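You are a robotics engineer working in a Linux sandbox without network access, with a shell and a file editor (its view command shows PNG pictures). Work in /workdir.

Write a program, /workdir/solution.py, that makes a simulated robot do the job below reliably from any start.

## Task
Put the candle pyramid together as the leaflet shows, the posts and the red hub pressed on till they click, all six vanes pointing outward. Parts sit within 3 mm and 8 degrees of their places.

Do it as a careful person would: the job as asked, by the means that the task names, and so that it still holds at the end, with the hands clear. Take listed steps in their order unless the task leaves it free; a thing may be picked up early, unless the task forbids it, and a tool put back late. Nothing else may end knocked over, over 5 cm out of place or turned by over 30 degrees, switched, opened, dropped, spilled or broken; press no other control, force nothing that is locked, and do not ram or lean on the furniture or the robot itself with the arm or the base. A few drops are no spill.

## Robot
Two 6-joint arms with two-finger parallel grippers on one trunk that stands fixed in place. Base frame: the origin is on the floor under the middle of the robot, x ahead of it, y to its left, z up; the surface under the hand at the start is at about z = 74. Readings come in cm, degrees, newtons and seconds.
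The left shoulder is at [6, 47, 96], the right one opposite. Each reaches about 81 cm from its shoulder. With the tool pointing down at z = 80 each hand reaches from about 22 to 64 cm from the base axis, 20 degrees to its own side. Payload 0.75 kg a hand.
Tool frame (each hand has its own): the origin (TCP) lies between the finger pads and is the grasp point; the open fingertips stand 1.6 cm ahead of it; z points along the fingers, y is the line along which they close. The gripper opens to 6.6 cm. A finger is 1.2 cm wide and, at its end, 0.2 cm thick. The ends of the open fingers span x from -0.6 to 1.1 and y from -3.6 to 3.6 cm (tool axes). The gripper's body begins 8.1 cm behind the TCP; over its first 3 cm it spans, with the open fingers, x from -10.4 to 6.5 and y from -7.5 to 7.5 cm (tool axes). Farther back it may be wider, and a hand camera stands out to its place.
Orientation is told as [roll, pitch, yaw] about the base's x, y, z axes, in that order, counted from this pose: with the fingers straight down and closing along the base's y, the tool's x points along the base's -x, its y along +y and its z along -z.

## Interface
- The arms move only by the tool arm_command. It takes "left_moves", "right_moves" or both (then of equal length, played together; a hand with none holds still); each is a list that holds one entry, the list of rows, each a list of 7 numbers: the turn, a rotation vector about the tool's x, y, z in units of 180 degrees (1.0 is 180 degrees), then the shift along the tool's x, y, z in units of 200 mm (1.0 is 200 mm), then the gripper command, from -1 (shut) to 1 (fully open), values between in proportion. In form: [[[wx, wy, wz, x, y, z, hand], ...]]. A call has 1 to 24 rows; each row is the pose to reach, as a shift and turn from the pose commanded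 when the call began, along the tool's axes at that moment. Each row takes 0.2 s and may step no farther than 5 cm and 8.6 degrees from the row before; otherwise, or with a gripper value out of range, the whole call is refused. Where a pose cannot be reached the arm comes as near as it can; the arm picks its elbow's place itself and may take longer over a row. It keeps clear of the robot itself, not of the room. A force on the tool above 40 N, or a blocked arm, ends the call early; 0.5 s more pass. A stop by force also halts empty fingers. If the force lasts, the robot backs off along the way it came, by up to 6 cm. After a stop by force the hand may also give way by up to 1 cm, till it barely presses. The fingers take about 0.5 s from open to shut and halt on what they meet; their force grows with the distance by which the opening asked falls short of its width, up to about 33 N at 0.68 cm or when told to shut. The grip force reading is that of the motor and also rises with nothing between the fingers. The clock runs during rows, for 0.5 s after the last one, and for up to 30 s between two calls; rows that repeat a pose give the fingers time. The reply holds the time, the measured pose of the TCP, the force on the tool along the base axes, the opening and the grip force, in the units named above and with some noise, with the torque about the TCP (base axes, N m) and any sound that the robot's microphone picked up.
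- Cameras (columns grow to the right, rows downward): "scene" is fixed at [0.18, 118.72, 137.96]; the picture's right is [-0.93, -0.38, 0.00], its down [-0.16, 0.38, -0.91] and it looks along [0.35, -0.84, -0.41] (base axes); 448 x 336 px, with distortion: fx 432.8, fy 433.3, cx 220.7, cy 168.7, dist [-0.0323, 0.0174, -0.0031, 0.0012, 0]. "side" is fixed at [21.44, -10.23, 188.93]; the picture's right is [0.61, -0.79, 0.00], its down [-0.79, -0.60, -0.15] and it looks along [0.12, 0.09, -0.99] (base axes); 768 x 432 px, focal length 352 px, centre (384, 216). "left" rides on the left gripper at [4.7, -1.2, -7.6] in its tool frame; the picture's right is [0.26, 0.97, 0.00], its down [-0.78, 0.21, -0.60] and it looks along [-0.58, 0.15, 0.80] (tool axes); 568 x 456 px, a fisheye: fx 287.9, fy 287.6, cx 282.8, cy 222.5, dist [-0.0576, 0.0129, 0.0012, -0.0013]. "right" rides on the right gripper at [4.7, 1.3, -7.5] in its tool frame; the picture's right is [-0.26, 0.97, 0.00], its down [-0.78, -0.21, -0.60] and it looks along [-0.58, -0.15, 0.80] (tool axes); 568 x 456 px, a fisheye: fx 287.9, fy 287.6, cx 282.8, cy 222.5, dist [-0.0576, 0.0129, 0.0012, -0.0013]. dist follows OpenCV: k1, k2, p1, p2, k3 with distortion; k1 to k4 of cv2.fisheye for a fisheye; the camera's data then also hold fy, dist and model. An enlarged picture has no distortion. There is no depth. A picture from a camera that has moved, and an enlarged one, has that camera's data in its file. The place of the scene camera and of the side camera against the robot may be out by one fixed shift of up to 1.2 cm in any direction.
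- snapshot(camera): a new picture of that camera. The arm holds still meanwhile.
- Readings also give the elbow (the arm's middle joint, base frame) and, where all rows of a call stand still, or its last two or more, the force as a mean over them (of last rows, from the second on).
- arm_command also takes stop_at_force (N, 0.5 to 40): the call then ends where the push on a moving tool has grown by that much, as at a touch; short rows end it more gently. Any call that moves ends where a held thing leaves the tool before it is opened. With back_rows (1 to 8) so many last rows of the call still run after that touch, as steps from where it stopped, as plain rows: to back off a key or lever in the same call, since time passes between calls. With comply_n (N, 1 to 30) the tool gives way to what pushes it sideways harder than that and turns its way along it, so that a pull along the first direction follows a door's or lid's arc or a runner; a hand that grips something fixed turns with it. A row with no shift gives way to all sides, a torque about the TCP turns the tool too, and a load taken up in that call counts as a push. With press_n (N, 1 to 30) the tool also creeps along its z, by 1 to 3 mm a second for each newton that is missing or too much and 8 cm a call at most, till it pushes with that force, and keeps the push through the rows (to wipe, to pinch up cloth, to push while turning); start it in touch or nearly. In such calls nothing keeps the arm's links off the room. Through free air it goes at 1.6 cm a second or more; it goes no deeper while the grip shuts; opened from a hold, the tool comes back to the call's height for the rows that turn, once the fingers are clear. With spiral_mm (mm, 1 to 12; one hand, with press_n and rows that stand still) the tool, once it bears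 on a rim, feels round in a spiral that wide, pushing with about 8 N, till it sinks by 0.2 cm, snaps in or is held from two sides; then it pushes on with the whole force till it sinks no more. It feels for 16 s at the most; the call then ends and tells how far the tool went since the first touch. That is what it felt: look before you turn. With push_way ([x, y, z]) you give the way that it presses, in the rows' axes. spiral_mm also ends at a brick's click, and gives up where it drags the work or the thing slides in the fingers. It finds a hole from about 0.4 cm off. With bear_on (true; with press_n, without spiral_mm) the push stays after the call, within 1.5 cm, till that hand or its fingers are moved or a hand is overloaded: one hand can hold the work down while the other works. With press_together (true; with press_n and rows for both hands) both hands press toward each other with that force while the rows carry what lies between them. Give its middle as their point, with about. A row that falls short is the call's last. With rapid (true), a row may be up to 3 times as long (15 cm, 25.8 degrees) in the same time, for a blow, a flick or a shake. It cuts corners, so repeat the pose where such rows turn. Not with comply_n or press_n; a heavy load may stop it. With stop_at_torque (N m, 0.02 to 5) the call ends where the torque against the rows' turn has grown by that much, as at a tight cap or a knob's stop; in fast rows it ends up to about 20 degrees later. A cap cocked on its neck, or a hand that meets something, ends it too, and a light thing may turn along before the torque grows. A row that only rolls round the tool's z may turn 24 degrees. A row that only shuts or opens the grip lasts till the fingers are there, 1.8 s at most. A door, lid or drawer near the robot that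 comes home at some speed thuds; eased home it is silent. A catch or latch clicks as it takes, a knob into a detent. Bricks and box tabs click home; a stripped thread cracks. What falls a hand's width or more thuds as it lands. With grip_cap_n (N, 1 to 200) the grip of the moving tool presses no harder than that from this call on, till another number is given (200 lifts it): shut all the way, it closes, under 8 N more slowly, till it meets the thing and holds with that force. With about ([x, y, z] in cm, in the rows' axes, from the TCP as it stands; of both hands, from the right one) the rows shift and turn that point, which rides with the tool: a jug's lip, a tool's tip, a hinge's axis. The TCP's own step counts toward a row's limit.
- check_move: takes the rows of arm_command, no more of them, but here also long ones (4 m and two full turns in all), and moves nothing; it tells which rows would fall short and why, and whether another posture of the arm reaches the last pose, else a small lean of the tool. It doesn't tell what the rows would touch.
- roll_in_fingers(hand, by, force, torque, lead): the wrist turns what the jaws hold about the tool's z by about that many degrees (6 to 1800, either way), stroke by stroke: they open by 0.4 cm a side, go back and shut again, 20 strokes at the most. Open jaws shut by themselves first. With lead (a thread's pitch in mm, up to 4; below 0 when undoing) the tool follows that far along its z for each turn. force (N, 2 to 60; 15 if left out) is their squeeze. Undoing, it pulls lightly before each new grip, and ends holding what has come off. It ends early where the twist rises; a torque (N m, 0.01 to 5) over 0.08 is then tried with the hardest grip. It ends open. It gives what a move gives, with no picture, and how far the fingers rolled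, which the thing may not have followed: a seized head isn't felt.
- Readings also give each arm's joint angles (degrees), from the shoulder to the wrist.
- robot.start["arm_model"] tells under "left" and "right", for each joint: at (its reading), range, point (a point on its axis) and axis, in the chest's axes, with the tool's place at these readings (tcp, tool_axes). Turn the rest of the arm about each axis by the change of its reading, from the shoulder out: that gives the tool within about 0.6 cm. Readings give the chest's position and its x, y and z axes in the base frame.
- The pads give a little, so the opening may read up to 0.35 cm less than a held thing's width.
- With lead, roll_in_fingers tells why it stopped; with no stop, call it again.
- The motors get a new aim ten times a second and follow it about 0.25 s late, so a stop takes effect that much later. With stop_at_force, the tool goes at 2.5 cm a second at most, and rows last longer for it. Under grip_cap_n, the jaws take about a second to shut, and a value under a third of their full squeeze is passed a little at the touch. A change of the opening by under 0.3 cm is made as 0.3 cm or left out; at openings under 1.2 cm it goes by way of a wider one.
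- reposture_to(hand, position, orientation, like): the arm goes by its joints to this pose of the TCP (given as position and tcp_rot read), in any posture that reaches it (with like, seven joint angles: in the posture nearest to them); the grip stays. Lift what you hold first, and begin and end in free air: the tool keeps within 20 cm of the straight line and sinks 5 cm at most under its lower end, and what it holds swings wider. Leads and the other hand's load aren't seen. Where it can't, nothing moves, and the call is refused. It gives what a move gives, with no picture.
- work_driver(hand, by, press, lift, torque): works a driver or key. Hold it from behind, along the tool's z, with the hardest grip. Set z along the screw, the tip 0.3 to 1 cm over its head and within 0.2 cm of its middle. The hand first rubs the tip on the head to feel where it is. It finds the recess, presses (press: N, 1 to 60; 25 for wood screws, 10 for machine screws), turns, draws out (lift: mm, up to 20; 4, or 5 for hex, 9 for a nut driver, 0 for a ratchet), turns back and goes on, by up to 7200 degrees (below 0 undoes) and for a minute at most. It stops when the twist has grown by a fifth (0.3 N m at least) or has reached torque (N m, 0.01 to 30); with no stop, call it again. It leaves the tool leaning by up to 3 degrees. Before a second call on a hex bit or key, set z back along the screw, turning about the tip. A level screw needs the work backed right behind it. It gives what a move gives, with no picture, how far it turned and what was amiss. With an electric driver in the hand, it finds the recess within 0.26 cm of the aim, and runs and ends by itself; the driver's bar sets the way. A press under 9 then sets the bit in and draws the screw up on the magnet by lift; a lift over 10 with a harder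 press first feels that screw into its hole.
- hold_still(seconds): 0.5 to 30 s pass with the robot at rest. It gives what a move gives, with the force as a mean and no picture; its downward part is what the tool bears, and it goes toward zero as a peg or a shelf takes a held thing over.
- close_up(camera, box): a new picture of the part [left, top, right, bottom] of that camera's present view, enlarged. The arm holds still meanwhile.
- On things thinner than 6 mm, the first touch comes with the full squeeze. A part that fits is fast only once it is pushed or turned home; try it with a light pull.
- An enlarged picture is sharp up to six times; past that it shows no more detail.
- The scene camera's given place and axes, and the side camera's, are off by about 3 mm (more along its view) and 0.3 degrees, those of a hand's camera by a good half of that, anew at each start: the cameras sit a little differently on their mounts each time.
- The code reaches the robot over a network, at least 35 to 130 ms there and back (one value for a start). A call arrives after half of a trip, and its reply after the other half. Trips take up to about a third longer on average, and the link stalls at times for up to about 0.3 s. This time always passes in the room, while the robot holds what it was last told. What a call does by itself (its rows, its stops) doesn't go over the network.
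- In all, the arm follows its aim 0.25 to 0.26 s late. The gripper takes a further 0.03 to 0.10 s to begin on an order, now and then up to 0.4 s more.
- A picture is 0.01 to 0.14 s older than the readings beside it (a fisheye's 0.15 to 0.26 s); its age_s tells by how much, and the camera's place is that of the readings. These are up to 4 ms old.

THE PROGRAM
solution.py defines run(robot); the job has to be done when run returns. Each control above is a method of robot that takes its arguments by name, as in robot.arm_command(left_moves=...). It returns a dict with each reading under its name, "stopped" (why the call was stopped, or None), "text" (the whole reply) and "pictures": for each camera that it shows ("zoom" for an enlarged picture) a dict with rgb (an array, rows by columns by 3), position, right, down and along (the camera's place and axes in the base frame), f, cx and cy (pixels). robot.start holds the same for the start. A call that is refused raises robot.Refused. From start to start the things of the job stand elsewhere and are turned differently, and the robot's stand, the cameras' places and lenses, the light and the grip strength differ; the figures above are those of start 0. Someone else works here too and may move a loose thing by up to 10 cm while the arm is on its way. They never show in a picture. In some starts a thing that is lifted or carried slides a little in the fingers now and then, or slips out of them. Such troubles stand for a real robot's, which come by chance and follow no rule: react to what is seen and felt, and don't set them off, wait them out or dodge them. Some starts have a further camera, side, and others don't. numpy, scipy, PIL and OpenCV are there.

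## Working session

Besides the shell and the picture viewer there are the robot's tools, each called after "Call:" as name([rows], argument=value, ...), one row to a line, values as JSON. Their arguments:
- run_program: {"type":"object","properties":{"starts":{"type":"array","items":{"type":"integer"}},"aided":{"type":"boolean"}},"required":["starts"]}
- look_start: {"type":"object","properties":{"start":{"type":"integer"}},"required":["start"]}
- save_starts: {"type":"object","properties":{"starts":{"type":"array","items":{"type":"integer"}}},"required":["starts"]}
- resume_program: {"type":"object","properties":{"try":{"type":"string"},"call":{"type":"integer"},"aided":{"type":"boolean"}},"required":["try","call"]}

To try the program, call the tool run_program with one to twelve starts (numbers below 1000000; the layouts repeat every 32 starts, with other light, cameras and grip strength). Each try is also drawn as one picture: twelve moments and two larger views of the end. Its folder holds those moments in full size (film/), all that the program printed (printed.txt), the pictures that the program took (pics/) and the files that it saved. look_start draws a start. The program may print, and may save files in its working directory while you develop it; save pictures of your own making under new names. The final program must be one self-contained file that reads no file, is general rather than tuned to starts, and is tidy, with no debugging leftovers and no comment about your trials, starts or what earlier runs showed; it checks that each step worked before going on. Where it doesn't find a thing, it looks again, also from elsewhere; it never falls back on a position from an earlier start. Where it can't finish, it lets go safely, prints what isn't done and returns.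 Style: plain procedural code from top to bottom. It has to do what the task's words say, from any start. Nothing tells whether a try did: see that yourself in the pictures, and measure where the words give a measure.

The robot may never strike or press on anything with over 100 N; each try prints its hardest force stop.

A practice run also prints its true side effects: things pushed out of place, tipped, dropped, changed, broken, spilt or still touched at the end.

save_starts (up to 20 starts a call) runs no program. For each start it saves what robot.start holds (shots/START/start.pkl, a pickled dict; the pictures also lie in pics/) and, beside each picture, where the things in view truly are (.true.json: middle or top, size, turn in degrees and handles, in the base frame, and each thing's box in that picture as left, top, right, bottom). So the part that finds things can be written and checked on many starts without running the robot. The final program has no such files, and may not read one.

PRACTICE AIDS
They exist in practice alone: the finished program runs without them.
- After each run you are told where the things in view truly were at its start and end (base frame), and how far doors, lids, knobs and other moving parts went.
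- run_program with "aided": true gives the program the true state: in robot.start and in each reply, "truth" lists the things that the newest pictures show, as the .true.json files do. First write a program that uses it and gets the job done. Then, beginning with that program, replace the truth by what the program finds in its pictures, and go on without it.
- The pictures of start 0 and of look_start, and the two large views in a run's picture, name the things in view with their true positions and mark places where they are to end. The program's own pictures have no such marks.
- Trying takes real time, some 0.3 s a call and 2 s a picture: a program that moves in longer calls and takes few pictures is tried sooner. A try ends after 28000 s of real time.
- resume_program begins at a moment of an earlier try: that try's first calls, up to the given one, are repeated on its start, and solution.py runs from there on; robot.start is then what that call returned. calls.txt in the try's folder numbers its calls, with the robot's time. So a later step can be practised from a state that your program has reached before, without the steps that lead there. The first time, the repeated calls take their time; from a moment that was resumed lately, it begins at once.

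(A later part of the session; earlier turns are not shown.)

```bash
cd /workdir; cat src/o_mend.py src/p_job.py src/k_do.py
```

```text
# ------------------------------------------------------------ when things go wrong

def views_of(views, part):
    """The nearest views that have the part in them."""
    spot = apply(pose_of(part), MIDDLES[part.kind])
    showing = [view for view in views if in_sight(view, project(view, spot), 25)]
    return sorted(showing, key=lambda view: norm(view.pose[:3, 3] - spot))[:6]


def find_base_again(world, views):
    base, spot = first_of(world, "base"), spot_base(views)
    if spot is not None:
        base.pose = shifted(base.pose, (spot - base.pose)[:3, 3] * [1, 1, 0])
        found = refit(world, views_of(views, base), base, (1, 1, 8, 1, 1, 0.2), 0, 60)
        if found.sure:
            base.pose, base.lost = found.pose, False


def seat_if_home(world, part):
    """A part that counts as loose but is seen in a free seat counts as seated."""
    carrier = carrier_of(world, part.kind)
    for seat in free_seats(world, part.kind) if is_seated(carrier) else []:
        off = inv(pose_of(carrier) @ seat) @ part.pose
        lean = angle(off[:3, 2], EZ) if part.kind in ROUND else min(norm(turn_of(off @ T)) for T in spins(part.kind))
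        if is_home(part.kind, norm(off[:2, 3]), abs(off[2, 3]), lean):
            part.parent, part.seat = carrier, seat @ spin(turn_of(off)[2] * (part.kind in ROUND) * EZ)


def check_known(world, views):
    """Fits the known parts in the views. Loose ones that are gone count as lost; returns the doubtful seated ones."""
    base, doubtful = first_of(world, "base"), []
    if base.lost:
        find_base_again(world, views)
    for part in [base] + [p for kind in STEPS for p in world.parts if p.kind == kind and not p.holder]:
        seeing = views_of(views, part)
        if len(seeing) < 2:
            continue
        carries = part.kind in ("base", "turntable", "hub") and not is_loose(part)
        found = refit(world, seeing, part, (4, 4, 6, 0.5, 0.5, 0.4), 0, 180 * carries * (part is not base), SHAPES)
        if found.count < 60:
            continue
        off = norm(apply(found.pose, found.pivot) - apply(pose_of(part), found.pivot))
        there = found.score > (LEAST_SCORE[part.kind] if part.lost and is_loose(part) else 0.33) and off < (0.6 if part.parent else 2)
        if there and (carries or is_loose(part)):
            believe(world, part, found.pose)
        part.lost = not there and not part.parent
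        if there and is_loose(part):
            seat_if_home(world, part)
        if part.parent and not there:
            doubtful.append(part)
    return doubtful


def look_closer(world, parts):
    """Looks at seated parts from near by; those that are not home count as loose again."""
    for part in parts:
        if part.parent:
            sits_well(world, part, [])


def look_for_lost(world):
    """Looks for what is lost: near where it was, then farther round. What stays lost is forgotten."""
    spots = np.array([pose_of(part)[:3, 3] for part in world.parts if part.lost] or [TABLE_SPOTS.mean(0)])
    apart = norm((TABLE_SPOTS[:, None] - spots)[..., :2], axis=2).min(1)
    views = []
    for radius, count in ((14, 4), (28, 6), (200, 10)):
        if any(part.lost for part in world.parts) or radius > 100:
            for arm in free_arms(world, spots[0])[:1 if radius < 20 else 2]:
                views += tour(world, arm, TABLE_SPOTS[apart < radius], count, (26, 42), [])
            look_closer(world, check_known(world, views))
            if take_stock(world, views) and not any(part.lost for part in world.parts):
                break
    world.parts = [part for part in world.parts if not (part.lost and is_loose(part))]
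    for part in world.parts:
        part.lost = False


def set_down(world, arm):
    """Lays the held part on a free spot of the mat. Returns whether it did."""
    part, room, count = arm.load, room_for(world, arm), 3000
    turns = np.array([tool_turn(*a) for a in world.chance.uniform((-10, -180, -180), (70, 180, 180), (count, 3))])
    poses = np.array([frame(ORIGIN, R @ part.grip[:3, :3]) for R in turns])
    poses[:, :2, 3] = world.chance.uniform(world.mat[0] + 8, np.minimum(world.mat[1] - 8, 62), (count, 2))
    poses[:, 2, 3] = world.table + 0.25 - (poses[:, 2, :3] @ SOLIDS[part.kind].corners.T).min(1)
    tools = poses @ inv(part.grip)
    q, strain = easiest_postures(arm.shoulder, tools)
    costs = strain + poses[:, 2, :3] @ MIDDLES[part.kind] + poses[:, 2, 3] + norm(tools[:, :3, 3] - arm.pose[:3, 3], axis=1) / 40
    costs -= np.minimum(cKDTree(room.cloud).query(poses[:, :3, 3])[0], 14) / 5
    for k in np.argsort(costs)[:np.isfinite(costs).sum()]:
        if gap(SOLIDS[part.kind], poses[k], room.cloud) >= FAR and stance_cost(room, arm, q[k], open_span(arm.opening), 4) < 1.5:
            if not go(world, arm, nearest_posture(arm, shifted(tools[k], 4 * EZ), q[k])) or glide(arm, tools[k], 1.0, free=False):
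                return False
            part.pose, part.holder, part.lost, arm.load = pose_of(part), None, True, None
            let_go(arm)
            return True
    return False


def missing_clicks(world):
    seated = sum(part.kind in CLICKING and part.parent is not None for part in world.parts)
    return seated - sum(arm.clicks for arm in world.arms.values())


def press_again(world):
    """Presses once more on what is likeliest to lack its click; on a post by way of the crown, once that is on."""
    part = min((p for p in world.parts if p.kind in CLICKING and p.parent), key=lambda p: p.pressed)
    part.pressed += 1
    top, turns = part, spins(part.kind)
    if part.kind == "post" and not free_seats(world, "crown"):
        top = first_of(world, "crown")
        turns = [spin((bearing_of(part.seat[:3, 3]) - bearing_of(top.seat[:3, 0])) * EZ)]
    grasps = [turned_grasp(grasp, T) for grasp in GRASPS[top.kind] if grasp.final for T in turns]
    poses, span = pose_of(top) @ np.array([grasp.pose for grasp in grasps]), open_span(max(grasp.width for grasp in grasps))
    stance, arm = min(((best_stance(room_of(world), arm, poses, span, 0, pushing=True), arm) for arm in world.arms.values()),
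                      key=lambda pair: pair[0].cost)
    if stance.cost < np.inf and reach_for(world, arm, top, grasps[stance.index], stance.q):
        set_fingers(arm, 0, 5)
        press_home(world, top, arm, [arm])
        let_go(arm)


def inspect(world):
    """Looks at the finished pyramid from all round. Returns whether every part is still in its place."""
    base = first_of(world, "base")
    points = apply(base.pose, [polar(8, bearing, z) for bearing in range(0, 360, 60) for z in (3, 19)])
    views = [view for arm in world.arms.values() for view in tour(world, arm, points, 4, (27, 40), [])]
    look_closer(world, check_known(world, views))
    return not any(free_seats(world, kind) for kind in STEPS)


# ------------------------------------------------------------------ the job

PATIENCE = 32


def seats_to_fill(world, kind):
    """The free seats; of the posts' seats the farthest, since a post is in the way of those behind it."""
    seats, base = free_seats(world, kind), first_of(world, "base")
    return [max(seats, key=lambda seat: (base.pose @ seat)[0, 3])] if kind == "post" else seats


def next_way(world, kind):
    """The part to go on with, and what to do with it."""
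    search, held = new_search(world, kind, seats_to_fill(world, kind)), [part for part in world.parts if part.holder]
    if held:
        return Record(**vars(way_on(search, held[0].holder, hold_of(held[0]), 2)), part=held[0])
    return way_up(search, [part for part in world.parts if part.kind == kind and is_loose(part)])


def work_on(world, kind):
    """Takes the next step toward one more part of the kind in its place. A step that fails counts as dearer from then on."""
    way = next_way(world, kind)
    if np.isinf(way.cost):
        if not any(arm.load and set_down(world, arm) for arm in world.arms.values()):
            for part in world.parts:
                part.lost |= part.kind == kind and is_loose(part)
    elif way.by:
        swung = swing(world, carrier_of(world, kind), way.by)
        world.spoiled["swing"] = world.spoiled.get("swing", 0) + (0.3 if swung else 2)
    elif not {"pick": pick, "pass": hand_over, "place": place}[way.act](world, way.part, way):
        world.spoiled[way.key] = world.spoiled.get(way.key, 0) + 1


def cup_strain(world, base_pose):
    """How hard it is for the hands to get at the three cups from the side."""
    tools = np.array([frame(polar(8.8, 0, 5.5), tool_turn(tilt, heading))
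                      for tilt in (65, 75, 85) for heading in range(120, 241, 15)])
    return sum(min(easiest_postures(arm.shoulder, base_pose @ spin(a * EZ) @ tools)[1].min(initial=10)
                   for arm in world.arms.values()) for a in (60, 180, 300))


def turn_base(world):
    """Turns the bare base so that no cup lies behind the pyramid, where no hand would get at it."""
    base = first_of(world, "base")
    for _ in range(4):
        costs = {by: cup_strain(world, base.pose @ spin(by * EZ)) + abs(by) / 40 for by in range(-60, 61, 5)}
        by = min(costs, key=costs.get)
        if costs[by] < costs[0] - 1.5:
            swing(world, base, by)
        if base.lost:
            look_for_lost(world)


def next_step(world):
    """Does what is next. Returns how much of the patience that takes if it leads nowhere, or 0 if all is done."""
    holding = [arm for arm in world.arms.values() if arm.load and still_held(world, arm)]
    due = [kind for kind in STEPS if free_seats(world, kind)]
    if any(part.lost and not (holding and is_loose(part)) for part in world.parts):
        look_for_lost(world)
    elif holding and is_seated(carrier_of(world, holding[0].load.kind)):
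        work_on(world, holding[0].load.kind)
    elif holding:
        set_down(world, holding[0])
    elif missing_clicks(world) > 0 and any(p.kind in CLICKING and p.parent and p.pressed < 2 for p in world.parts):
        press_again(world)
    elif not due:
        return 0 if inspect(world) else 1
    elif any(part.kind == due[0] and not part.parent for part in world.parts):
        work_on(world, due[0])
    else:
        look_for_lost(world)
        return 8
    return 1


def assemble(world):
    """Works through the leaflet till all is in place, or till many steps in a row have led nowhere."""
    most, patience, effort = 0, PATIENCE, 1
    while patience > 0 and effort:
        effort = next_step(world)
        seated = len(riders(world, first_of(world, "base")))
        patience -= effort
        if seated > most:
            most, patience, world.spoiled = seated, PATIENCE, {}


def finish(world):
    """Lays down what is still held, takes the hands away and tells what is not done."""
    for arm in world.arms.values():
        if arm.load and not any(set_down(world, arm) for _ in range(3)):
            print("The", arm.side, "hand found no room to lay down the", arm.load.kind)
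    for arm in 2 * list(world.arms.values()):
        park(world, arm)
    undone = [f"{len(free_seats(world, kind))} x {kind}" for kind in STEPS if free_seats(world, kind)]
    undone += [f"{missing_clicks(world)} x click"] * (missing_clicks(world) > 0)
    print("Not done: " + ", ".join(undone) if undone else "The pyramid is put together.")


def run(robot):
    world = new_world(robot)
    if survey(world):
        turn_base(world)
        assemble(world)
    else:
        print("The base was not found.")
    finish(world)


# ------------------------------------------------------ gripping and handing over

EMPTY, BEARING_FORCE = 0.04, 16
# Light round parts are carried in a light grip, so that the pads do not shoot one away if it slips.
CARRYING_GRIP = {"tree": 10, "post": 10, "candle": 10}


def settle(arm, point, tolerance=0.15):
    """Steers the TCP to a point, or till the fingers bear on something. Returns how far off it stays."""
    for _ in range(3):
        if norm(point - arm.pose[:3, 3]) > tolerance and arm.force[2] < BEARING_FORCE:
            if steer(arm, [arm.pose[:3, 3]], point - arm.pose[:3, 3], weights=(1, 1, 1)):
                return np.inf
    return norm(point - arm.pose[:3, 3])


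def reach_for(world, arm, part, grasp, q):
    """Brings the open fingers round a part, by sight.

    Returns None, or its pose as this hand sees it: without and with a round part's turn about its axis."""
    T, start, views = links(arm.shoulder, q)[2], pose_of(part), []
    make_way(world, arm, q)
    if not go(world, arm, nearest_posture(arm, backed(T, BACK), q), open_span(grasp.width)):
        return None
    slack = (4, 4, 4, 0.6, 0.6, 0.6) if part.holder else (4, 4, 6, 1, 1, 0.3)
    for back, search, widest in ((1.8, 2.5, 60 * (part.kind in SYMMETRY)), (0, 0, 0)):
        views.append(look_at(arm, part))
        found = refit(world, views, part, slack, search, widest)
        if not found.sure or is_loose(part) and overlaps(part.kind, found.pose, [p for p in world.parts if p is not part]):
            part.lost = not part.holder
            return None
        believe(world, part, found.pose)
        goal = (found.pose @ inv(start) if riders(world, part) else motion_of(part.kind, start, found.pose)) @ T
        if norm(goal[:3, 3] - T[:3, 3]) > 2 or norm(turn_of(inv(T) @ goal)) > 20:
            return None
        if glide(arm, backed(goal, back), 0.8 + back / 3) or not back and settle(arm, goal[:3, 3]) > 0.7:
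            glide(arm, backed(arm.pose, BACK / 2), 1.0, free=False)
            return None
    return motion_of(part.kind, start, found.pose) @ start, found.pose


def shut_on(arm, part, grasp, seen):
    """Shuts the fingers. Returns where that leaves the part in them, or None if they hold nothing of its width."""
    set_fingers(arm, 0, 5, CARRYING_GRIP.get(part.kind, FULL_GRIP))
    if not max(0.6 * grasp.plain.width - 0.75, EMPTY) <= arm.opening < grasp.plain.width + 0.5:
        return None
    plain, grip = inv(grasp.shut) @ grasp.pose @ inv(arm.pose) @ np.array(seen)
    return shifted(grip, -(plain @ grasp.shut)[1, 3] * EY)


def take_hold(arm, part, grasp, grip):
    part.holder, part.grip, part.grasp, arm.load = arm, grip, grasp, part


def let_go(arm, wider=1.4):
    """Opens the fingers a little and draws them back."""
    set_fingers(arm, open_span(max(arm.opening, 0.3), wider), 4)
    for back in (BACK, BACK / 2):
        if glide(arm, backed(arm.pose, back), 1.0) != "out of reach":
            break


def still_held(world, arm):
    """Checks by the opening and by sight that the hand has its part, and how."""
    part = arm.load
    seen = see_hold(world, arm, [look_at(arm, part)])
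    if arm.opening < (EMPTY if part.grasp.plain.width < 1 else 0.3) and not (seen and part.kind == "vane"):
        part.pose, part.holder, part.lost, arm.load = pose_of(part), None, True, None
    return arm.load is part


def pick(world, part, way):
    arm, grasp = way.arm, way.grasp
    seen = reach_for(world, arm, part, grasp, way.stance.q)
    if seen is None:
        return False
    grip = shut_on(arm, part, grasp, seen)
    if grip is None:
        part.lost = True
        let_go(arm)
        return False
    take_hold(arm, part, grasp, grip)
    glide(arm, shifted(arm.pose, 3.5 * EZ), 1.0, free=False)
    return True


def hand_over(world, part, way):
    giver, taker = part.holder, other_arm(world, part.holder)
    make_way(world, giver, way.meeting.giving)
    if not go(world, giver, way.meeting.giving):
        return False
    seen = reach_for(world, taker, part, way.grasp, way.meeting.taking)
    if seen is None:
        return False
    grip = shut_on(taker, part, way.grasp, seen)
    if grip is None:
        let_go(taker)
        return False
    giver.load = None
    take_hold(taker, part, way.grasp, grip)
    let_go(giver)
    return True


def hold_of(part):
    """The grasp as it is by the last measurement."""
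    G = inv(part.grip)
    hold = Record(pose=G, shut=G, width=max(part.holder.opening, 0.2) + 0.2, final=part.grasp.final)
    hold.plain = hold
    return hold
```

```bash
cd /workdir; cat src/d_parts.py src/g_room.py src/j_act.py
```

```text
# ------------------------------------------------------------------- the kit
# Each part's origin lies on the face with which it sits on the part below; z points up.

TABLE_HEIGHT, BASE_TOP = 74.0, 2.4
POST_HEIGHT, DISC_TOP, SHAFT_RING, HUB_TOP = 13.45, 1.6, 17.2, 1.4
PITCH = spin(31.5 * EX)


def pin(length):
    return [(0, -length), (0.15, -length), (0.3, 0.25 - length), (0.3, 0)]


def base_shape():
    cup = joined(turned([(1.65, 0), (1.65, 0.21), (1.065, 0.21), (1.065, 1.5), (0.7, 1.5)], "brass", (3,)),
                 round_hole(0.7, 1.5))
    disc = turned([(0, -1.82), (10.86, -1.82), (10.98, -1.7), (10.98, -0.12), (10.86, 0), (0, 0)], "brown")
    return joined(disc, around(round_hole(0.358, 0), 7.2, 3), around(cup, 8.8, 3, 60),
                  turned([(1.2, 0), (1.2, 0.4), (0, 0.4)], "brass"), round_hole(0.342, 0.4))


def turntable_shape():
    ring, top = SHAFT_RING, 18.3
    return joined(turned(pin(1.4) + [(1.38, 0), (1.38, 0.4)], "brass"),
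                  turned([(1.38, 0.4), (4.9, 0.4), (5, 0.5), (5, 1.5), (4.9, DISC_TOP), (0, DISC_TOP)], "white"),
                  around(round_hole(0.33, DISC_TOP), 3.3, 3),
                  turned([(0.79, DISC_TOP), (0.79, 4.55), (0.245, 4.55)], "wood", (1,)),
                  turned([(0.245, 4.55), (0.245, ring - 0.2)], "steel"),
                  turned([(0.245, ring - 0.2), (0.38, ring - 0.2), (0.38, ring), (0.245, ring)], "brass"),
                  turned([(0.245, ring), (0.245, top - 0.25), (0.13, top), (0, top)], "steel"))


def tree_shape():
    return joined(turned(pin(1.0) + [(0.75, 0), (0.75, 0.8)], "wood"),
                  turned([(0.75, 0.8), (1.34, 0.8), (1.34, 1.1), (0.93, 2.45), (1.14, 2.45), (1.14, 2.7), (0.7, 4.0),
                          (0.85, 4.0), (0.85, 4.2), (0.1, 5.8), (0, 5.8)], "green"))


def post_shape():
    half = pin(1.34) + [(0.9, 0), (0.9, 1.85), (0.59, 2.5), (0.78, 3.63)]
    bands = [circle(0.92, z + 0.115 * side, (1, 0), (0, side), "red", 2) for z in (0.965, POST_HEIGHT - 0.965) for side in (-1, 1)]
    return joined(turned(half + [(r, POST_HEIGHT - z) for r, z in half[::-1]], "wood", (4, 11)), shape(bands))


def crown_shape():
    rim = [(0, -1.33), (7.87, -1.11), (8.38, -0.6), (8.38, 0.6), (7.87, 1.11), (0, 1.33)]
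    limb = joined(slab(rim, 0, 1.0, "brown"), placed(round_hole(0.34, 1.0), frame(7.2 * EX)))
    return joined(around(limb, 0, 3), turned([(1.25, 1.0), (1.25, 2.6), (0, 2.6)], "brown", (1,)), round_hole(0.52, 2.6))


def hub_shape():
    return joined(turned([(0, 0), (4.18, 0), (4.3, 0.12), (4.3, 1.28), (4.18, HUB_TOP), (0, HUB_TOP)], "red", (3,)),
                  around(square_hole(0.71, HUB_TOP), 3.2, 6),
                  turned([(1.09, HUB_TOP), (1.09, 2.98), (0.35, 3.55), (0.65, 3.95), (0.08, 4.52), (0, 4.52)], "brass"))


def vane_shape():
    half = [(1.2, 0.69), (7.64, 2.12), (8.16, 1.9), (8.38, 1.39)]
    blade = slab([(x, -y) for x, y in half] + half[::-1], -0.1, 0.1, "wood")
    stem = placed(turned([(0.32, 0.57), (0.32, 1.83), (0, 1.83)], "wood"), spin(90 * EY))
    return joined(slab(oblong(0.66, 0.66), -1.2, 0, "wood", 0.05), slab(oblong(1.13, 1.13), 0, 1.96, "wood", 0.12),
                  placed(joined(blade, stem), frame(1.18 * EZ) @ PITCH))


def candle_shape():
    return turned([(0, 0), (0.58, 0), (0.675, 0.1), (0.675, 6.6), (0.15, 7.3), (0, 7.3)], "red")


def leaflet_shape():
    """The leaning board with its stand; the origin is the middle of its lower edge."""
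    stand = block([(x, y, z) for y in (-12, 12) for x, z in ((2, 0), (LEAF[0], LEAF[1] - 2), (28, 0))], "white")
    board = block([(x + dx, y, z) for y in (-21, 21) for x, z in ((0, 0.3), LEAF) for dx in (0, 0.3)], "white")
    return shape([board.edges], [], np.concatenate([board.pieces, stand.pieces]), board.corners + stand.corners)


LEAF = (14.6, 26.0)
SHAPES = {"base": base_shape(), "turntable": turntable_shape(), "tree": tree_shape(), "post": post_shape(),
          "crown": crown_shape(), "hub": hub_shape(), "vane": vane_shape(), "candle": candle_shape(),
          "leaflet": leaflet_shape(), "wide rack": slab(oblong(16.4, 3), 0, 1.7, "rack"),
          "long rack": slab(oblong(18.9, 2.2), 0, 1.8, "rack")}
MIDDLES = {"base": ORIGIN, "turntable": 3 * EZ, "tree": 2.4 * EZ, "post": 6.7 * EZ, "crown": EZ, "hub": EZ,
           "vane": np.array([3.0, 0, 1.1]), "candle": 3.6 * EZ, "leaflet": 2 * EX + 3 * EZ, "wide rack": EZ, "long rack": EZ}


def ring(radius, z, count, first=0.0):
    return [spin((first + 360 * k / count) * EZ) @ frame([radius, 0, z]) for k in range(count)]


# In the leaflet's order: the part by which the seats are found, the seats on it, and how deep a part goes in.
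STEPS = {
    "turntable": Record(parent="base", seats=ring(0, 0.4, 1), depth=1.4),
    "tree": Record(parent="turntable", seats=ring(3.3, DISC_TOP, 3), depth=1.0),
    "post": Record(parent="base", seats=ring(7.2, 0, 3), depth=1.33),
    "crown": Record(parent="base", seats=ring(0, POST_HEIGHT, 1), depth=1.35),
    "hub": Record(parent="base", seats=ring(0, 0.4 + SHAFT_RING, 1), depth=1.1),
    "vane": Record(parent="hub", seats=ring(3.2, HUB_TOP, 6), depth=1.2),
    "candle": Record(parent="base", seats=ring(8.8, 0.21, 3, 60), depth=1.29),
}


def first_of(world, kind):
    return next((part for part in world.parts if part.kind == kind), None)


def carrier_of(world, kind):
    return first_of(world, STEPS[kind].parent)


def is_loose(part):
    return part.kind != "base" and not part.parent and not part.holder


def is_seated(part):
    return part is not None and (part.kind == "base" or part.parent is not None)


def riders(world, carrier):
    """All parts that sit on the carrier, directly or not."""
    return [rider for part in world.parts if part.parent is carrier for rider in [part] + riders(world, part)]


def free_seats(world, kind):
    taken = [part.seat[:3, 3] for part in world.parts if part.kind == kind and part.parent]
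    return [seat for seat in STEPS[kind].seats if all(norm(seat[:3, 3] - spot) > 1 for spot in taken)]


# --------------------------------------------------------- keeping clear of things

FAR = 2.5


def box_corners(xs, ys, zs):
    return np.array([(x, y, z) for x in xs for y in ys for z in zs], float)


def cloud_of(bodies, spacing):
    """Points on the faces of convex bodies."""
    points = []
    for corners in bodies:
        for a, b, c in corners[ConvexHull(corners).simplices]:
            count = int(1.5 * max(norm(b - a), norm(c - b), norm(a - c)) / spacing) + 1
            u, v = np.mgrid[:count + 1, :count + 1].reshape(2, -1) / count
            points.append((a + u[:, None] * (b - a) + v[:, None] * (c - a))[u + v < 1.001])
    points = np.vstack(points)
    return points[np.unique((points / spacing).round(), axis=0, return_index=True)[1]].astype(np.float32)


def solid(bodies, spacing):
    corners = np.vstack(bodies)
    return Record(planes=np.array([piece(c) for c in bodies], np.float32), corners=corners, low=corners.min(0),
                  high=corners.max(0), bodies=bodies, cloud=cloud_of(bodies, spacing))


def finger_corners(span):
    cuts = ((1.6, -0.5, 0.85, 0, 0.2), (-4.3, -2.7, 2.8, 0.3, 3.1), (-7, -2.7, 2.8, 0.3, 3.1))
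    finger = np.vstack([box_corners((x0, x1), (span / 2 + y0, span / 2 + y1), [z]) for z, x0, x1, y0, y1 in cuts])
    return [finger, finger * [1, -1, 1]]


@lru_cache(None)
def hand_solid(span):
    """The fingers as they are, and the rest of the hand with some room around it."""
    camera_box = np.vstack([box_corners([x], (-3, 3), zs) for x, zs in ((-11.2, (-9.1, -13.2)), (-6, (-10.8, -14.2)),
                                                                        (-3, (-10.8, -13.5)))])
    return solid(finger_corners(span) + [box_corners((-2.7, 2.7), (-7.9, 7.9), (-6.7, -10.6)),
                                         box_corners((2, 6.9), (-3.1, 3.1), (-6.6, -10.3)), camera_box,
                                         box_corners((-4.3, 3.6), (-3.4, 3.4), (-8.5, -24))], 1.0)


SOLIDS = {kind: solid(S.corners, {"base": 0.6, "leaflet": 1.3}.get(kind, 0.35 if kind in STEPS else 0.5))
          for kind, S in SHAPES.items()}
SWEEP = np.array([polar(r, a, z) for r in np.arange(5, 11.7, 1.1) for a in range(0, 360, 6) for z in (2.58 - r / 10, 2.58 + r / 10)])
STAND = cloud_of([box_corners((14, 18), (-58, 58), (74, 84))], 1.2)


def gap(body, T, cloud):
    """The distance from a solid at the pose T to the nearest point of the cloud, up to FAR."""
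    local = (cloud - T[:3, 3].astype(np.float32)) @ T[:3, :3].astype(np.float32)
    local = local[((local > body.low - FAR) & (local < body.high + FAR)).all(1)]
    if not len(local):
        return FAR
    planes = body.planes.transpose(1, 0, 2)
    return min(FAR, (planes[..., :3] @ local.T + planes[..., 3:]).max(0).min())


def pose_of(part):
    if part.holder:
        return part.holder.pose @ part.grip
    return pose_of(part.parent) @ part.seat if part.parent else part.pose


def arm_cloud(arm, q, span):
    elbow, wrist, T, _ = links(arm.shoulder, q)
    middles = np.vstack([np.linspace(arm.shoulder, elbow, 9), np.linspace(elbow, wrist, 9)])
    return np.vstack([apply(T, hand_solid(round(span, 1)).cloud)] + [middles + 4 * way for way in (*np.eye(3), *-np.eye(3))])


def room_of(world, without=(), more=()):
    """What a hand has to keep clear of."""
    clouds = [apply(pose_of(part), SOLIDS[part.kind].cloud) for part in world.parts if part not in without]
    return Record(cloud=np.vstack([STAND, world.fixtures, *clouds, *more]).astype(np.float32), table=world.table)


def room_for(world, arm):
    other = other_arm(world, arm)
    return room_of(world, [arm.load], [arm_cloud(other, other.q, other.opening)])


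def sweep_of_vanes(world):
    """Where the seated vanes may be if the rotor has turned unseen."""
    hub = first_of(world, "hub")
    return [Record(cloud=apply(pose_of(hub), SWEEP).astype(np.float32), table=0)] if hub and riders(world, hub) else []


def other_arm(world, arm):
    return world.arms["left" if arm.side == "right" else "right"]


def free_arms(world, spot):
    return sorted((arm for arm in world.arms.values() if not arm.load), key=lambda arm: norm(arm.shoulder - spot))


def body_gap(room, body, T):
    return min(gap(body, T, room.cloud), (body.corners @ T[2, :3]).min() + T[2, 3] - room.table)


def arm_gap(room, arm, q, span, load=None):
    """How far the forearm, the hand and what it holds stay from everything else."""
    elbow, wrist, T, _ = links(arm.shoulder, q)
    least = body_gap(room, hand_solid(round(span, 1)), T)
    if load and least > 0:
        least = min(least, body_gap(room, SOLIDS[load.kind], T @ load.grip))
    if least > 0:
        way, off = unit(elbow - wrist).astype(np.float32), room.cloud - wrist.astype(np.float32)
        along = off @ way
        near = np.einsum("ij,ij->i", off, off) - along ** 2 + (along - np.clip(along, 0, FOREARM)) ** 2
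        least = min(least, np.sqrt(max(near.min(), 0)) - 4.5)
    return least


def travel(arm, q0, q1):
    """About how far any point of the hand goes between two postures."""
    return norm((q1 - q0) * [1.0, 1.0, 0.8, 0.35, 0.38, 0.25])


def route(world, arm, goal, span, margin):
    """Postures that lead clear of everything to the goal, or None."""
    rooms = [room_for(world, arm), *sweep_of_vanes(world)]
    rooms += [Record(cloud=STAND, table=world.table + world.unknown)] * int(world.unknown > 0)
    ends = [arm.q, goal]
    end_gaps = np.array([[arm_gap(room, arm, q, span, arm.load) for q in ends] for room in rooms])

    def free(q):
        wanted = (end_gaps - 0.15 + [margin ** 2 / 20 * travel(arm, q, end) for end in ends]).min(1)
        return all(arm_gap(room, arm, q, span, arm.load) >= min(least, margin) for room, least in zip(rooms, wanted))

    def passable(q0, q1):
        shares = np.linspace(0, 1, int(travel(arm, q0, q1) / 1.5) + 3)[1:-1]
        return all(free(q0 + share * (q1 - q0)) for share in world.chance.permutation(shares))

    nodes, lengths = list(ends), {}
    for batch in range(4):
        for end in ends:
            T = links(arm.shoulder, end)[2]
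            for up, back in ((4, 0), (9, 0), (16, 3), (24, 6), (0, 5), (3, 10), (10, 12)):
                shift = up * EZ - back * T[:3, 2] + world.chance.normal(0, 2 * batch, 3)
                q = nearest_posture(arm, shifted(T, shift) @ spin(world.chance.normal(0, 8 * batch, 3)), end)
                if q is not None and free(q):
                    nodes.append(q)
        while True:
            table = [[lengths.get((min(i, k), max(i, k)), travel(arm, a, b) + 6) for k, b in enumerate(nodes)]
                     for i, a in enumerate(nodes)]
            total, before = dijkstra(table, indices=0, return_predecessors=True)
            if not np.isfinite(total[1]):
                break
            chain = [1]
            while chain[0]:
                chain.insert(0, before[chain[0]])
            legs = [leg for leg in map(tuple, np.sort([chain[:-1], chain[1:]], 0).T) if leg not in lengths]
            for i, k in legs:
                lengths[i, k] = table[i][k] if passable(nodes[i], nodes[k]) else np.inf
                if np.isinf(lengths[i, k]):
                    break
            else:
                return [nodes[k] for k in chain[1:]]
    return None


# ------------------------------------------------------------- getting around

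SIGHT = unit([-0.26, 0, 0.96])
VIEW_TURNS = np.array([tool_turn(tilt, heading, roll) for heading in range(-180, 180, 12)
                       for roll, tilts in ((0, (-10, 5, 20, 35, 50, 62)), (180, (20, 35, 50, 65, 80))) for tilt in tilts])


def go(world, arm, goal, span=None):
    """Takes the arm round everything to a posture. Where the wrist is straight, it goes by its joints."""
    span = arm.span if span is None else span
    width = arm.opening if arm.load else max(span, arm.opening)
    path = next(filter(None, (route(world, arm, goal, width, margin) for margin in (2.0, 1.3, 0.7))), None)
    if path is None:
        other = other_arm(world, arm)
        return not other.load and not is_parked(other) and goal is not arm.rest and park(world, other) and go(world, arm, goal, span)
    pending = []
    for a, b in zip([arm.q, *path], path):
        steps = np.linspace(a, b, 60)
        straight = np.flatnonzero(abs(steps[:, 4]) < 8)
        if len(straight):
            entry, way_out = steps[max(straight[0] - 1, 0)], steps[min(straight[-1] + 1, 59)]
            if straight[0] and follow(arm, pending + [entry], rest=0, span=span):
                return False
            if any(anchor(arm, q) for q in np.linspace(entry, way_out, int(travel(arm, entry, way_out) / 15) + 2)[1:]):
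                return False
            pending = []
        pending.append(b)
    return not follow(arm, pending, span=span)


def glide(arm, T, pace, free=True):
    """Moves the tool straight to T."""
    path = straight_path(arm, arm.q, T)
    return "out of reach" if path is None else follow(arm, path, pace, free=free)


def is_parked(arm):
    return travel(arm, arm.q, arm.rest) < 3


def park(world, arm):
    return is_parked(arm) or go(world, arm, arm.rest)


def make_way(world, arm, q):
    """Parks the other arm if it is idle and near to the posture q of this one."""
    other = other_arm(world, arm)
    apart = cKDTree(arm_cloud(other, other.q, 0)[::8]).query(arm_cloud(arm, q, 0)[::8])[0].min()
    if apart < 10 and not other.load:
        park(world, other)


def viewpoint(world, arm, points, dip, distances=(17, 21, 27), shown=()):
    """A posture from which the arm's camera sees the points, looking down by about dip."""
    focus, room = points.mean(0), room_for(world, arm)
    sights = np.tile(VIEW_TURNS @ SIGHT, (len(distances), 1))
    eyes = focus - sights * np.repeat(distances, len(VIEW_TURNS))[:, None]
    poses = np.tile(np.eye(4), (len(eyes), 1, 1))
    poses[:, :3, :3] = np.tile(VIEW_TURNS, (len(distances), 1, 1))
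    poses[:, :3, 3] = eyes - poses[:, :3, :3] @ arm.mount[:3, 3]
    q, costs = easiest_postures(arm.shoulder, poses)
    costs = 0.5 * costs + norm(eyes - focus, axis=1) / 8 + ((np.degrees(np.arcsin(-sights[:, 2])) - dip) / 14) ** 2
    costs += np.nan_to_num(norm(q - arm.q, axis=1)) / 200
    other = other_arm(world, arm)
    pieces = np.concatenate([hand_solid(round(other.opening, 1)).planes @ inv(other.pose)]
                            + [SOLIDS[p.kind].planes @ inv(pose_of(p)) for p in world.parts if p not in shown])
    ahead = Record(table=room.table, cloud=apply(shifted(other.pose, -4 * EZ), hand_solid(3).cloud).astype(np.float32))
    best, goal, rooms = np.inf, None, [room, ahead, *sweep_of_vanes(world)]
    for k in np.argsort(costs):
        if costs[k] >= best:
            break
        cost = costs[k] + 6 * hidden(points, eyes[k], pieces).mean()
        if cost < best and all(arm_gap(r, arm, q[k], FULL_OPENING, arm.load) > 2.4 for r in rooms):
            best, goal = cost, q[k]
    return goal


def watch(world, arm, points, dip, distances=(17, 21, 27), shown=()):
    """Takes an arm to where its camera sees the points."""
    goal = viewpoint(world, arm, points, dip, distances, shown)
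    return goal is not None and go(world, arm, goal, None if arm.load else FULL_OPENING)
```

```bash
cd /workdir; cat src/h_plan.py src/h2_ways.py src/i_see.py
```

```text
# ------------------------------------------------------------ choosing grasps

def pinches(point, closing, toward, leans, width, cost=0.0, depth=0.0, final=True):
    """Grasps on a point that lies depth ahead of the TCP, leaning about the closing line.

    pose is the tool in the part's frame as it comes, shut as it holds; a final grasp can put the part in."""
    grasps = []
    for lean in leans:
        z = turn(lean * np.asarray(closing)) @ toward
        for y in (closing, -closing):
            x = np.cross(y, z)
            T = frame(point - depth * z - 0.1 * x, np.stack([x, y, z], 1))
            grasps.append(Record(pose=T, shut=T, width=width, cost=cost + 0.8 * (x[2] > 0.2), final=final))
            grasps[-1].plain = grasps[-1]
    return grasps


def upright_pinches(spots, leans):
    return [g for height, width, cost, depth in spots for lean in leans
            for g in pinches(height * EZ, EY, -EZ, [lean], width, cost + height * np.sin(np.radians(lean)) ** 2 / 8, depth)]


def askew(grasps, point, angles, axis=EX):
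    """The grasps, and the same turned about an axis of the part, or with None about the tool's x.

    The fingers set the part right as they shut."""
    return grasps + [Record(**{**vars(g), "cost": g.cost + 0.2 + (a / 35) ** 2, "width": g.width + abs(a) / 35,
                               "pose": nudged(g.pose, np.r_[a * (g.pose[:3, 0] if axis is None else axis), ORIGIN], point)})
                     for g in grasps for a in angles]


def vane_pinches():
    """On the head's sides, for putting it in; on the peg, the head's length or the blade, for picking it up."""
    head, peg, middle = 1.05 * EZ, -0.55 * EZ, 0.38 * EZ
    sideways = [*range(30, 151, 15), *range(-150, -29, 15)]
    grasps = askew(pinches(head, EY, -EZ, range(-60, 61, 15), 1.2, 0, 0.8), head, (-25, -13, 13, 25))
    grasps += askew(pinches(peg, EX, EZ, range(-135, 136, 15), 0.66, 1.0, 1.3, False), peg, (-30, -15, 15, 30), EZ)
    grasps += askew(pinches(middle, EZ, EX, sideways, 3.2, 1.5, 1.3, False), middle, (-14, 14))
    grasps += askew(pinches(1.18 * EZ, EX, -EZ, range(-45, 46, 15), 1.13, 2.5, 2.05, False), 1.6 * EZ, (-26, -13, 13, 26), None)
    across, normal = PITCH[:3, 1], PITCH[:3, 2]
    for along, out in ((4.8, 0.4), (6.8, 1.0)):
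        for sign in (1, -1):
            point = along * EX + 1.18 * EZ - sign * out * across
            grasps += askew(pinches(point, normal, sign * across, sign * np.arange(-60, 81, 20), 0.25, 0.3, 0.6, False),
                            point, (-45, -33, -18, 18, 33, 45))
    for along, width in ((4.5, 3.1), (7.3, 4.2)):
        grasps += pinches(along * EX + 1.18 * EZ, across, normal, np.add(sideways, 90), width, 2.0, 1.1, False)
    return grasps


LEANS = (0, 15, 25, 35, 45, 55, 65, 75, 85, 95, 110, 130, 150, 180)
GRASPS = {
    "turntable": upright_pinches([(13.5, 0.5, 0, 0), (10, 0.5, 0.2, 0), (3.6, 1.6, 1, 0.8)], LEANS),
    "tree": upright_pinches([(2.7, 2.3, 0, 0), (2.7, 2.3, 0.6, 0.9), (4.1, 1.7, 1, 0.7)], LEANS),
    "post": upright_pinches([(9.3, 1.6, 0, 0), (6.5, 1.6, 0, 0), (12.4, 1.8, 0.6, 0), (4.3, 1.6, 0.5, 0),
                             (9.3, 1.6, 1, 1.0), (4.3, 1.6, 1.2, 1.0), (12.4, 1.8, 1.4, 0.9)], LEANS),
    "crown": [g for along in (3.3, 5) for g in pinches(along * EX + 0.55 * EZ, EY, -EZ, range(-180, 180, 10), 2.4, 0, 1.3)],
    "hub": upright_pinches([(2.35, 2.2, 0, 0.9)], LEANS[:7])
    + askew(pinches(3.3 * EY + 0.7 * EZ, EZ, -EY, (-40, 0, 40), 1.4, 1, 0.6, False), 3.3 * EY + 0.7 * EZ, (-20, 20)),
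    "vane": vane_pinches(),
    "candle": upright_pinches([(5.3, 1.35, 0, 0), (5.5, 1.35, 0.7, 1.1), (2.2, 1.35, 1.2, 1.1)], LEANS),
}
BLADE_SPOT = np.array([3.8, 0, 1.18])
HANDLES = {"turntable": upright_pinches([(13.5, 0.5, 0, 0), (10, 0.5, 0.2, 0)], LEANS[:9]),
           "hub": askew(pinches(BLADE_SPOT, EY, -EZ, range(-60, 76, 15), 2.9, 0, 0.2), BLADE_SPOT, (-20, 20)),
           "base": upright_pinches([(1.05, 2.1, 0, 1.2)], LEANS[:7])}
SPINS = {"base": 15, "turntable": 15, "tree": 15, "post": 15, "crown": 120, "hub": 15, "vane": 360, "candle": 10}
HOVER = {"turntable": 2.4, "tree": 2.0, "post": 2.4, "crown": 6.3, "hub": 2.2, "vane": 2.2, "candle": 2.5}
CLICKING = ("post", "hub")
BACK = 5.0


def spins(kind):
    return np.array([spin(a * EZ) for a in range(0, 360, SPINS[kind])])


def open_span(width, room=2.0):
    return min(width + room, FULL_OPENING)


def backed(T, distance):
    return shifted(T, -distance * T[:3, 2])


def stance_cost(room, arm, q, span, rise):
    """What it costs in nearness to things to come in along the fingers to q, and to rise from there."""
    T, cost = links(arm.shoulder, q)[2], 0.0
    for pose, wanted in ((T, 0.7), (backed(T, BACK / 2), 1.2), (backed(T, BACK), 1.8), (shifted(T, rise * EZ), 1.2)):
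        near = nearest_posture(arm, pose, q)
        if near is None or abs(near - q).max() > 45 or abs(near[4]) < 8 or near[2] < 18:
            return np.inf
        least = arm_gap(room, arm, near, span)
        if least < 0.03:
            return np.inf
        cost += 1.5 * max(1 - least / wanted, 0) ** 2
    return cost


def push_cost(arm, poses):
    """What it costs that a push with a leaning tool twists the soft wrist."""
    lean, out = HAND_LENGTH * poses[:, :2, 2], unit(poses[:, :2, 3] - arm.shoulder[:2])
    return 0.07 * abs((lean * out).sum(1)) + 0.25 * abs((lean * out[:, ::-1] * [1, -1]).sum(1))


def best_stance(room, arm, poses, span, rise, limit=np.inf, pushing=False):
    """The cheapest of the tool poses, with its posture and cost."""
    q, strain = easiest_postures(arm.shoulder, poses)
    strain = strain + pushing * push_cost(arm, poses)
    best = Record(cost=np.inf)
    for k in np.argsort(strain):
        if strain[k] + 0.05 >= min(best.cost, limit):
            break
        cost = strain[k] + stance_cost(room, arm, q[k], span, rise)
        if cost < best.cost:
            best = Record(cost=cost, pose=poses[k], q=q[k], index=k)
    return best


for kind, grasps in GRASPS.items():
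    grasps[:] = [g for g in grasps if all(
        gap(hand_solid(round(open_span(g.width, 1.2), 1)), backed(g.pose, back), SOLIDS[kind].cloud) > 0.1
        for back in (0, 1.5, 3))]


# ------------------------------------------------- planning a part's way to its seat

HAND_OVER_COST, SET_DOWN_COST = 3.0, 14.0
MEETING_SPOTS = np.array([(x, y, z) for x in (31, 38) for y in (-12, 0, 12) for z in (90, 98, 107)], float)
MEETINGS = np.array([frame(MEETING_SPOTS[k % len(MEETING_SPOTS)], R)
                     for k, R in enumerate(Rotation.random(6000, random_state=0).as_matrix())])
NO_WAY, BY_THE_TABLE = Record(cost=np.inf), Record(cost=SET_DOWN_COST, by=0)


def new_search(world, kind, seats):
    """What the planning for a kind of part keeps at hand. A setting is a turn of the rotor, with its cost."""
    carrier, middle = carrier_of(world, kind), first_of(world, "base").pose[:3, 3]
    moving = [p for p in world.parts if p.holder or p.kind == kind and is_loose(p) and norm(p.pose[:3, 3] - middle) < 12]
    spots = np.array([seat @ turned_by for seat in seats for turned_by in spins(kind)])
    search = Record(world=world, kind=kind, spots=spots, settings=[], known={}, least={})
    can_turn = kind == "tree" or kind == "vane" and bool(riders(world, carrier))
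    for by in [0] + [30, -30, 60, -60, 90, -90, 120, -120, 150, -150, 180] * can_turn:
        turn_in_mind(carrier, by)
        cost = (1.5 + abs(by) / 60 + world.spoiled.get("swing", 0)) * (by != 0)
        search.settings.append(Record(by=by, cost=cost, room=room_of(world, moving), goals=pose_of(carrier) @ spots))
        turn_in_mind(carrier, -by)
    goals, costs = (np.array([getattr(s, name) for s in search.settings]) for name in ("goals", "cost"))
    for arm in world.arms.values():
        least = {g: (easiest_postures(arm.shoulder, goals @ g.shut)[1].min(1) + costs).min()
                 for g in GRASPS[kind] if g.final and g.plain is g}
        search.least[arm] = np.array([least.get(g.plain, np.inf) for g in GRASPS[kind]])
    return search


def way_in(search, arm, hold, limit):
    """How an arm can put the part into a seat as it holds it, and by how much the rotor has to be turned for that."""
    best, key = NO_WAY, (arm.side, "place")
    for setting in search.settings if hold.final else []:
        effort = setting.cost + search.world.spoiled.get(key, 0)
        stance = best_stance(setting.room, arm, setting.goals @ hold.shut, open_span(hold.width, 1), HOVER[search.kind],
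                             min(best.cost, limit) - effort, search.kind in CLICKING)
        if effort + stance.cost < best.cost:
            best = Record(cost=effort + stance.cost, act="place", key=key, by=setting.by, stance=stance,
                          seat=search.spots[stance.index])
    return best


@lru_cache(100000)
def hands_apart(first, second, turned_by):
    """Whether two hands on one part keep clear of each other as one comes and the other goes."""
    second = turned_grasp(second, spin(turned_by * EZ))
    for staying, moving in ((first, second), (second, first)):
        cloud = apply(staying.shut, hand_solid(round(staying.width, 1)).cloud).astype(np.float32)
        hand = hand_solid(round(open_span(moving.width), 1))
        if any(gap(hand, backed(moving.shut, back), cloud) < 0.7 for back in (0, BACK / 2, BACK)):
            return False
    return True


def meeting(search, giver, hold, grasp, limit):
    """The postures of both arms for a hand-over."""
    taker, room = other_arm(search.world, giver), search.settings[0].room
    poses = MEETINGS @ frame(-MIDDLES[search.kind])
    (giving, first), (taking, second) = (easiest_postures(a.shoulder, poses @ g.shut)
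                                         for a, g in ((giver, hold), (taker, grasp)))
    costs = 0.5 * (first + second) + (MEETINGS[:, 2, 3] - 90) / 40
    for k in np.argsort(costs)[:40]:
        if costs[k] >= limit:
            break
        sides = ((giver, giving[k], hold, taker, taking[k]), (taker, taking[k], grasp, giver, giving[k]))
        if all(stance_cost(room, arm, q, FULL_OPENING, 0) == 0
               and arm_gap(Record(cloud=arm_cloud(other, beside, 0), table=0), arm, q, g.width) > 0.3
               for arm, q, g, other, beside in sides):
            if body_gap(room, SOLIDS[search.kind], poses[k]) > 2:
                return Record(cost=costs[k], giving=giving[k], taking=taking[k])
    return NO_WAY


def way_on(search, arm, hold, passes, limit=np.inf):
    """The cheapest way from a hold to a seat, with up to so many hand-overs."""
    best, searched = search.known.get((arm, hold, passes), (NO_WAY, -np.inf))
    if best.cost < searched or limit <= searched:
        return best
    best, other = way_on(search, arm, hold, 0, limit) if passes else way_in(search, arm, hold, limit), other_arm(search.world, arm)
    if passes:
        grasps, turns = GRASPS[search.kind], range(0, 360, max(45, SPINS[search.kind]))
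        least = np.minimum(search.least[other], HAND_OVER_COST + search.least[arm].min() if passes > 1 else np.inf)
        facing = np.array([g.shut[:3, 2] for g in grasps]) @ np.transpose([hold.shut[:3, 2] @ turn(a * EZ) for a in turns])
        costs = [g.cost + search.world.spoiled.get((other.side, g), 0) if g.plain is g else np.inf for g in grasps]
        efforts = HAND_OVER_COST + np.array(costs)[:, None] + 0.4 * facing
        bounds = efforts + least[:, None]
        for k, t in zip(*np.unravel_index(np.argsort(bounds, None), bounds.shape)):
            allowed = min(best.cost - 0.5, limit, 18)
            if bounds[k, t] >= allowed:
                break
            if hands_apart(hold, grasps[k], turns[t]):
                rest = way_on(search, other, grasps[k], passes - 1, allowed - efforts[k, t])
                if efforts[k, t] + rest.cost < allowed:
                    grasp = turned_grasp(grasps[k], spin(turns[t] * EZ))
                    place = meeting(search, arm, hold, grasp, allowed - efforts[k, t] - rest.cost)
                    if place.cost < np.inf:
                        best = Record(cost=efforts[k, t] + rest.cost + place.cost, act="pass", key=(other.side, grasps[k]),
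                                      by=rest.by, grasp=grasp, meeting=place)
    search.known[arm, hold, passes] = best, limit
    return best


def turned_grasp(grasp, turned_by):
    return Record(**{**vars(grasp), "pose": turned_by @ grasp.pose, "shut": turned_by @ grasp.shut})


def pick_options(search, part):
    """The grasps on a loose part, each with the least that its whole way can cost.

    Where room is short, a grasp may be taken with a narrower opening or a little higher.
    A part that is stuck in its seat has to be drawn out as it was put in."""
    world, grasps, options = search.world, GRASPS[part.kind], []
    stuck = norm(search.settings[0].goals[:, :3, 3] - part.pose[:3, 3], axis=1).min() < STEPS[part.kind].depth
    room = room_of(world, [part])
    room.table = min(room.table, corners_of(part)[:, 2].min()) - 0.05
    poses = part.pose @ spins(part.kind) @ np.array([g.pose for g in grasps])[:, None]
    for arm in world.arms.values():
        passed = HAND_OVER_COST + min(search.least[other_arm(world, arm)].min(), HAND_OVER_COST + search.least[arm].min())
        passed = min(passed, SET_DOWN_COST)
        strains = easiest_postures(arm.shoulder, poses)[1].min(1)
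        for grasp, tools, strain, least in zip(grasps, poses, strains, np.minimum(search.least[arm], passed)):
            low = tools[:, 2, 3].min() < room.table + 4
            variants = [(0, 0), (0.9, 0)] + [(0, 0.3), (0.9, 0.3), (0.5, 0.6)] * int(low)
            for narrower, higher in variants if grasp.final or not stuck else []:
                effort = grasp.cost + world.spoiled.get((part, arm.side, grasp), 0) + 1.5 * narrower + 3 * higher
                options.append(Record(bound=effort + strain + least, effort=effort, least=least, part=part, room=room, arm=arm,
                                      grasp=grasp, width=grasp.width - narrower, tools=tools, higher=higher))
    return options


def way_up(search, parts):
    """The cheapest way for one of the loose parts; it begins with picking it up.

    From a tight spot, a part may have to be set down in the open to be taken in another way."""
    best = NO_WAY
    for o in sorted((option for part in parts for option in pick_options(search, part)), key=lambda option: option.bound):
        allowed = best.cost - 0.3 - o.effort
        if o.bound - o.effort >= allowed:
            break
        stance = best_stance(o.room, o.arm, frame(o.higher * EZ) @ o.tools, open_span(o.width), 3, allowed - o.least)
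        if stance.cost + o.least < allowed:
            rest = way_on(search, o.arm, o.grasp.plain, 2, min(allowed - stance.cost, SET_DOWN_COST))
            rest = rest if rest.cost < SET_DOWN_COST else BY_THE_TABLE
            if stance.cost + rest.cost < allowed:
                grasp = turned_grasp(o.grasp, spins(search.kind)[stance.index])
                grasp.width = o.width
                best = Record(cost=o.effort + stance.cost + rest.cost, act="pick", key=(o.part, o.arm.side, o.grasp), by=rest.by,
                              part=o.part, arm=o.arm, grasp=grasp, stance=stance)
    return best


# ------------------------------------------------------- seeing known parts

SYMMETRY = {"base": 120, "turntable": 120, "crown": 120, "hub": 60}
ROUND = ("turntable", "tree", "post", "hub", "candle")
HOLD_SLACK = (3, 10, 3, 0.4, 0.15, 0.4)
# A seated vane's blade has play, so from near by its head alone tells how the hub stands.
STEADY = {**SHAPES, "vane": shape([SHAPES["vane"].edges[SHAPES["vane"].edges[:, 0] < 1]], [], SHAPES["vane"].pieces)}


def blockers(world, views, shown):
    """The pieces of the hands and of other things that may hide the shown parts from the views."""
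    things = [(hand_solid(round(arm.opening, 1)), arm.pose, 2 if any(v.arm is arm for v in views) else None)
              for arm in world.arms.values()]
    things += [(SOLIDS[p.kind], pose_of(p), None) for p in world.parts if p not in shown]
    target, pieces = corners_of(*shown), [np.zeros((0, SIDES + 4, 4))]
    for body, T, count in things:
        for view in views:
            box, pixels = project(view, target), project(view, apply(T, body.corners))
            if np.all(pixels.max(0) > box.min(0) - 20) and np.all(pixels.min(0) < box.max(0) + 20):
                pieces.append(body.planes[:count] @ inv(T))
                break
    return np.concatenate(pieces)


def corners_of(*parts):
    return np.vstack([apply(pose_of(part), SOLIDS[part.kind].corners) for part in parts])


def look_at(arm, *parts):
    return look(arm, corners_of(*parts), 25)


def best_spin(views, S, T, others, widest):
    """T turned about its z to where the holes, and whatever else is not round, fit best."""
    radial = abs((S.edges[:, :2] * S.edges[:, 3:5]).sum(1)) > 0.02 * norm(S.edges[:, :2], axis=1)
    marks = shape([S.edges[radial]], [S.flanks[norm(S.flanks[:, :2], axis=1) > 1]], S.pieces)
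    angles = np.arange(-widest, widest + 1, 10)
    tries = [fit(views, [guess(marks, T @ spin(a * EZ), (0.1, 0.1, 8, 0.03, 0.03, 0.03), ORIGIN, others, T[:3, :3])], (11, 4))
             for a in angles]
    return tries[np.argmax([(t.agree - 0.4).sum() - abs(a) / 60 for t, a in zip(tries, angles)])].pose


def guess_for(world, views, part, slack, shapes=STEADY):
    """A part in its believed pose, with those that stand on it."""
    standing = [p for p in world.parts if p.parent is part]
    S = joined(SHAPES[part.kind], *[placed(shapes[p.kind], p.seat) for p in standing])
    axes = part.holder.pose[:3, :3] if part.holder else np.eye(3)
    others = blockers(world, views, [part] + standing)
    return guess(S, pose_of(part), slack, MIDDLES[part.kind], others, axes, not is_loose(part))


def restarted(g, T):
    return Record(**{**vars(g), "pose": T, "expected": T})


def refit(world, views, part, slack, search=0.0, widest=0, shapes=STEADY):
    """Fits a part near its believed pose. It may lie as far off as search, and be turned about its z by widest."""
    best = fit(views, [guess_for(world, views, part, slack, shapes)])
    if search:
        start = slide(views[0], best.shape, best.expected, search, best.others)
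        if norm(apply(start, best.pivot) - apply(best.pose, best.pivot)) > 0.1:
            found = fit(views, [restarted(best, start)])
            best = found if found.score > best.score + 0.02 else best
        for twist in world.chance.normal(0, np.minimum(slack, [5, 5, 5, 0.3, 0.3, 0.3]), (8, 6)):
            if best.score < 0.4 and best.count > 20 and not widest:
                found = fit(views, [restarted(best, nudged(start, twist, apply(start, best.pivot)))])
                best = found if found.score > best.score + 0.12 else best
    if widest:
        widest = widest if riders(world, part) else min(widest, SYMMETRY[part.kind] // 2)
        start = best_spin(views, best.shape, best.pose, best.others, widest)
        if norm(turn_of(inv(start) @ best.pose)) > 2:
            best = fit(views, [restarted(best, start)], (8, 5, 3, 2))
    best.sure = best.score > 0.25 and best.count > 20
    return best


def see_hold(world, arm, views):
    """Measures how the part lies in the fingers, where it may have swung round. Returns whether it was seen."""
    best = refit(world, views, arm.load, HOLD_SLACK, 0.8)
    if best.score < 0.4:
        for swung in (15, -15, 30, -30, 45, -45, 60, -60, 75, -75, 90, -90):
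            start = nudged(best.expected, np.r_[swung * arm.pose[:3, 1], ORIGIN], apply(arm.pose, 0.5 * EZ))
            found = fit(views, [restarted(best, start)])
            if found.score > max(best.score + 0.1, 0.4) and found.count > 40:
                best, found.sure = found, True
    if best.sure:
        arm.load.grip = inv(arm.pose) @ best.pose
    return best.sure


def believe(world, part, T):
    """Takes over a part's pose as seen; a seated part moves the base along."""
    if part.holder:
        part.grip = inv(part.holder.pose) @ T
    elif is_loose(part):
        part.pose = T
    else:
        base, old = first_of(world, "base"), pose_of(part)
        base.pose = shifted(base.pose, (T - old)[:3, 3] * [1, 1, 0])
        turn_in_mind(part, turn_of(inv(old) @ T)[2] * (part.kind in SYMMETRY))


def turn_in_mind(part, by):
    if part.kind == "base":
        part.pose = part.pose @ spin(by * EZ)
    else:
        part.seat = part.seat @ spin(by * EZ)


def motion_of(kind, old, new):
    """What takes a part from the old pose to the new, leaving out a round part's turn about its axis."""
    R = align(old[:3, 2], new[:3, 2]) if kind in ROUND else new[:3, :3] @ old[:3, :3].T
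    return frame(new[:3, 3] - R @ old[:3, 3], R)
```

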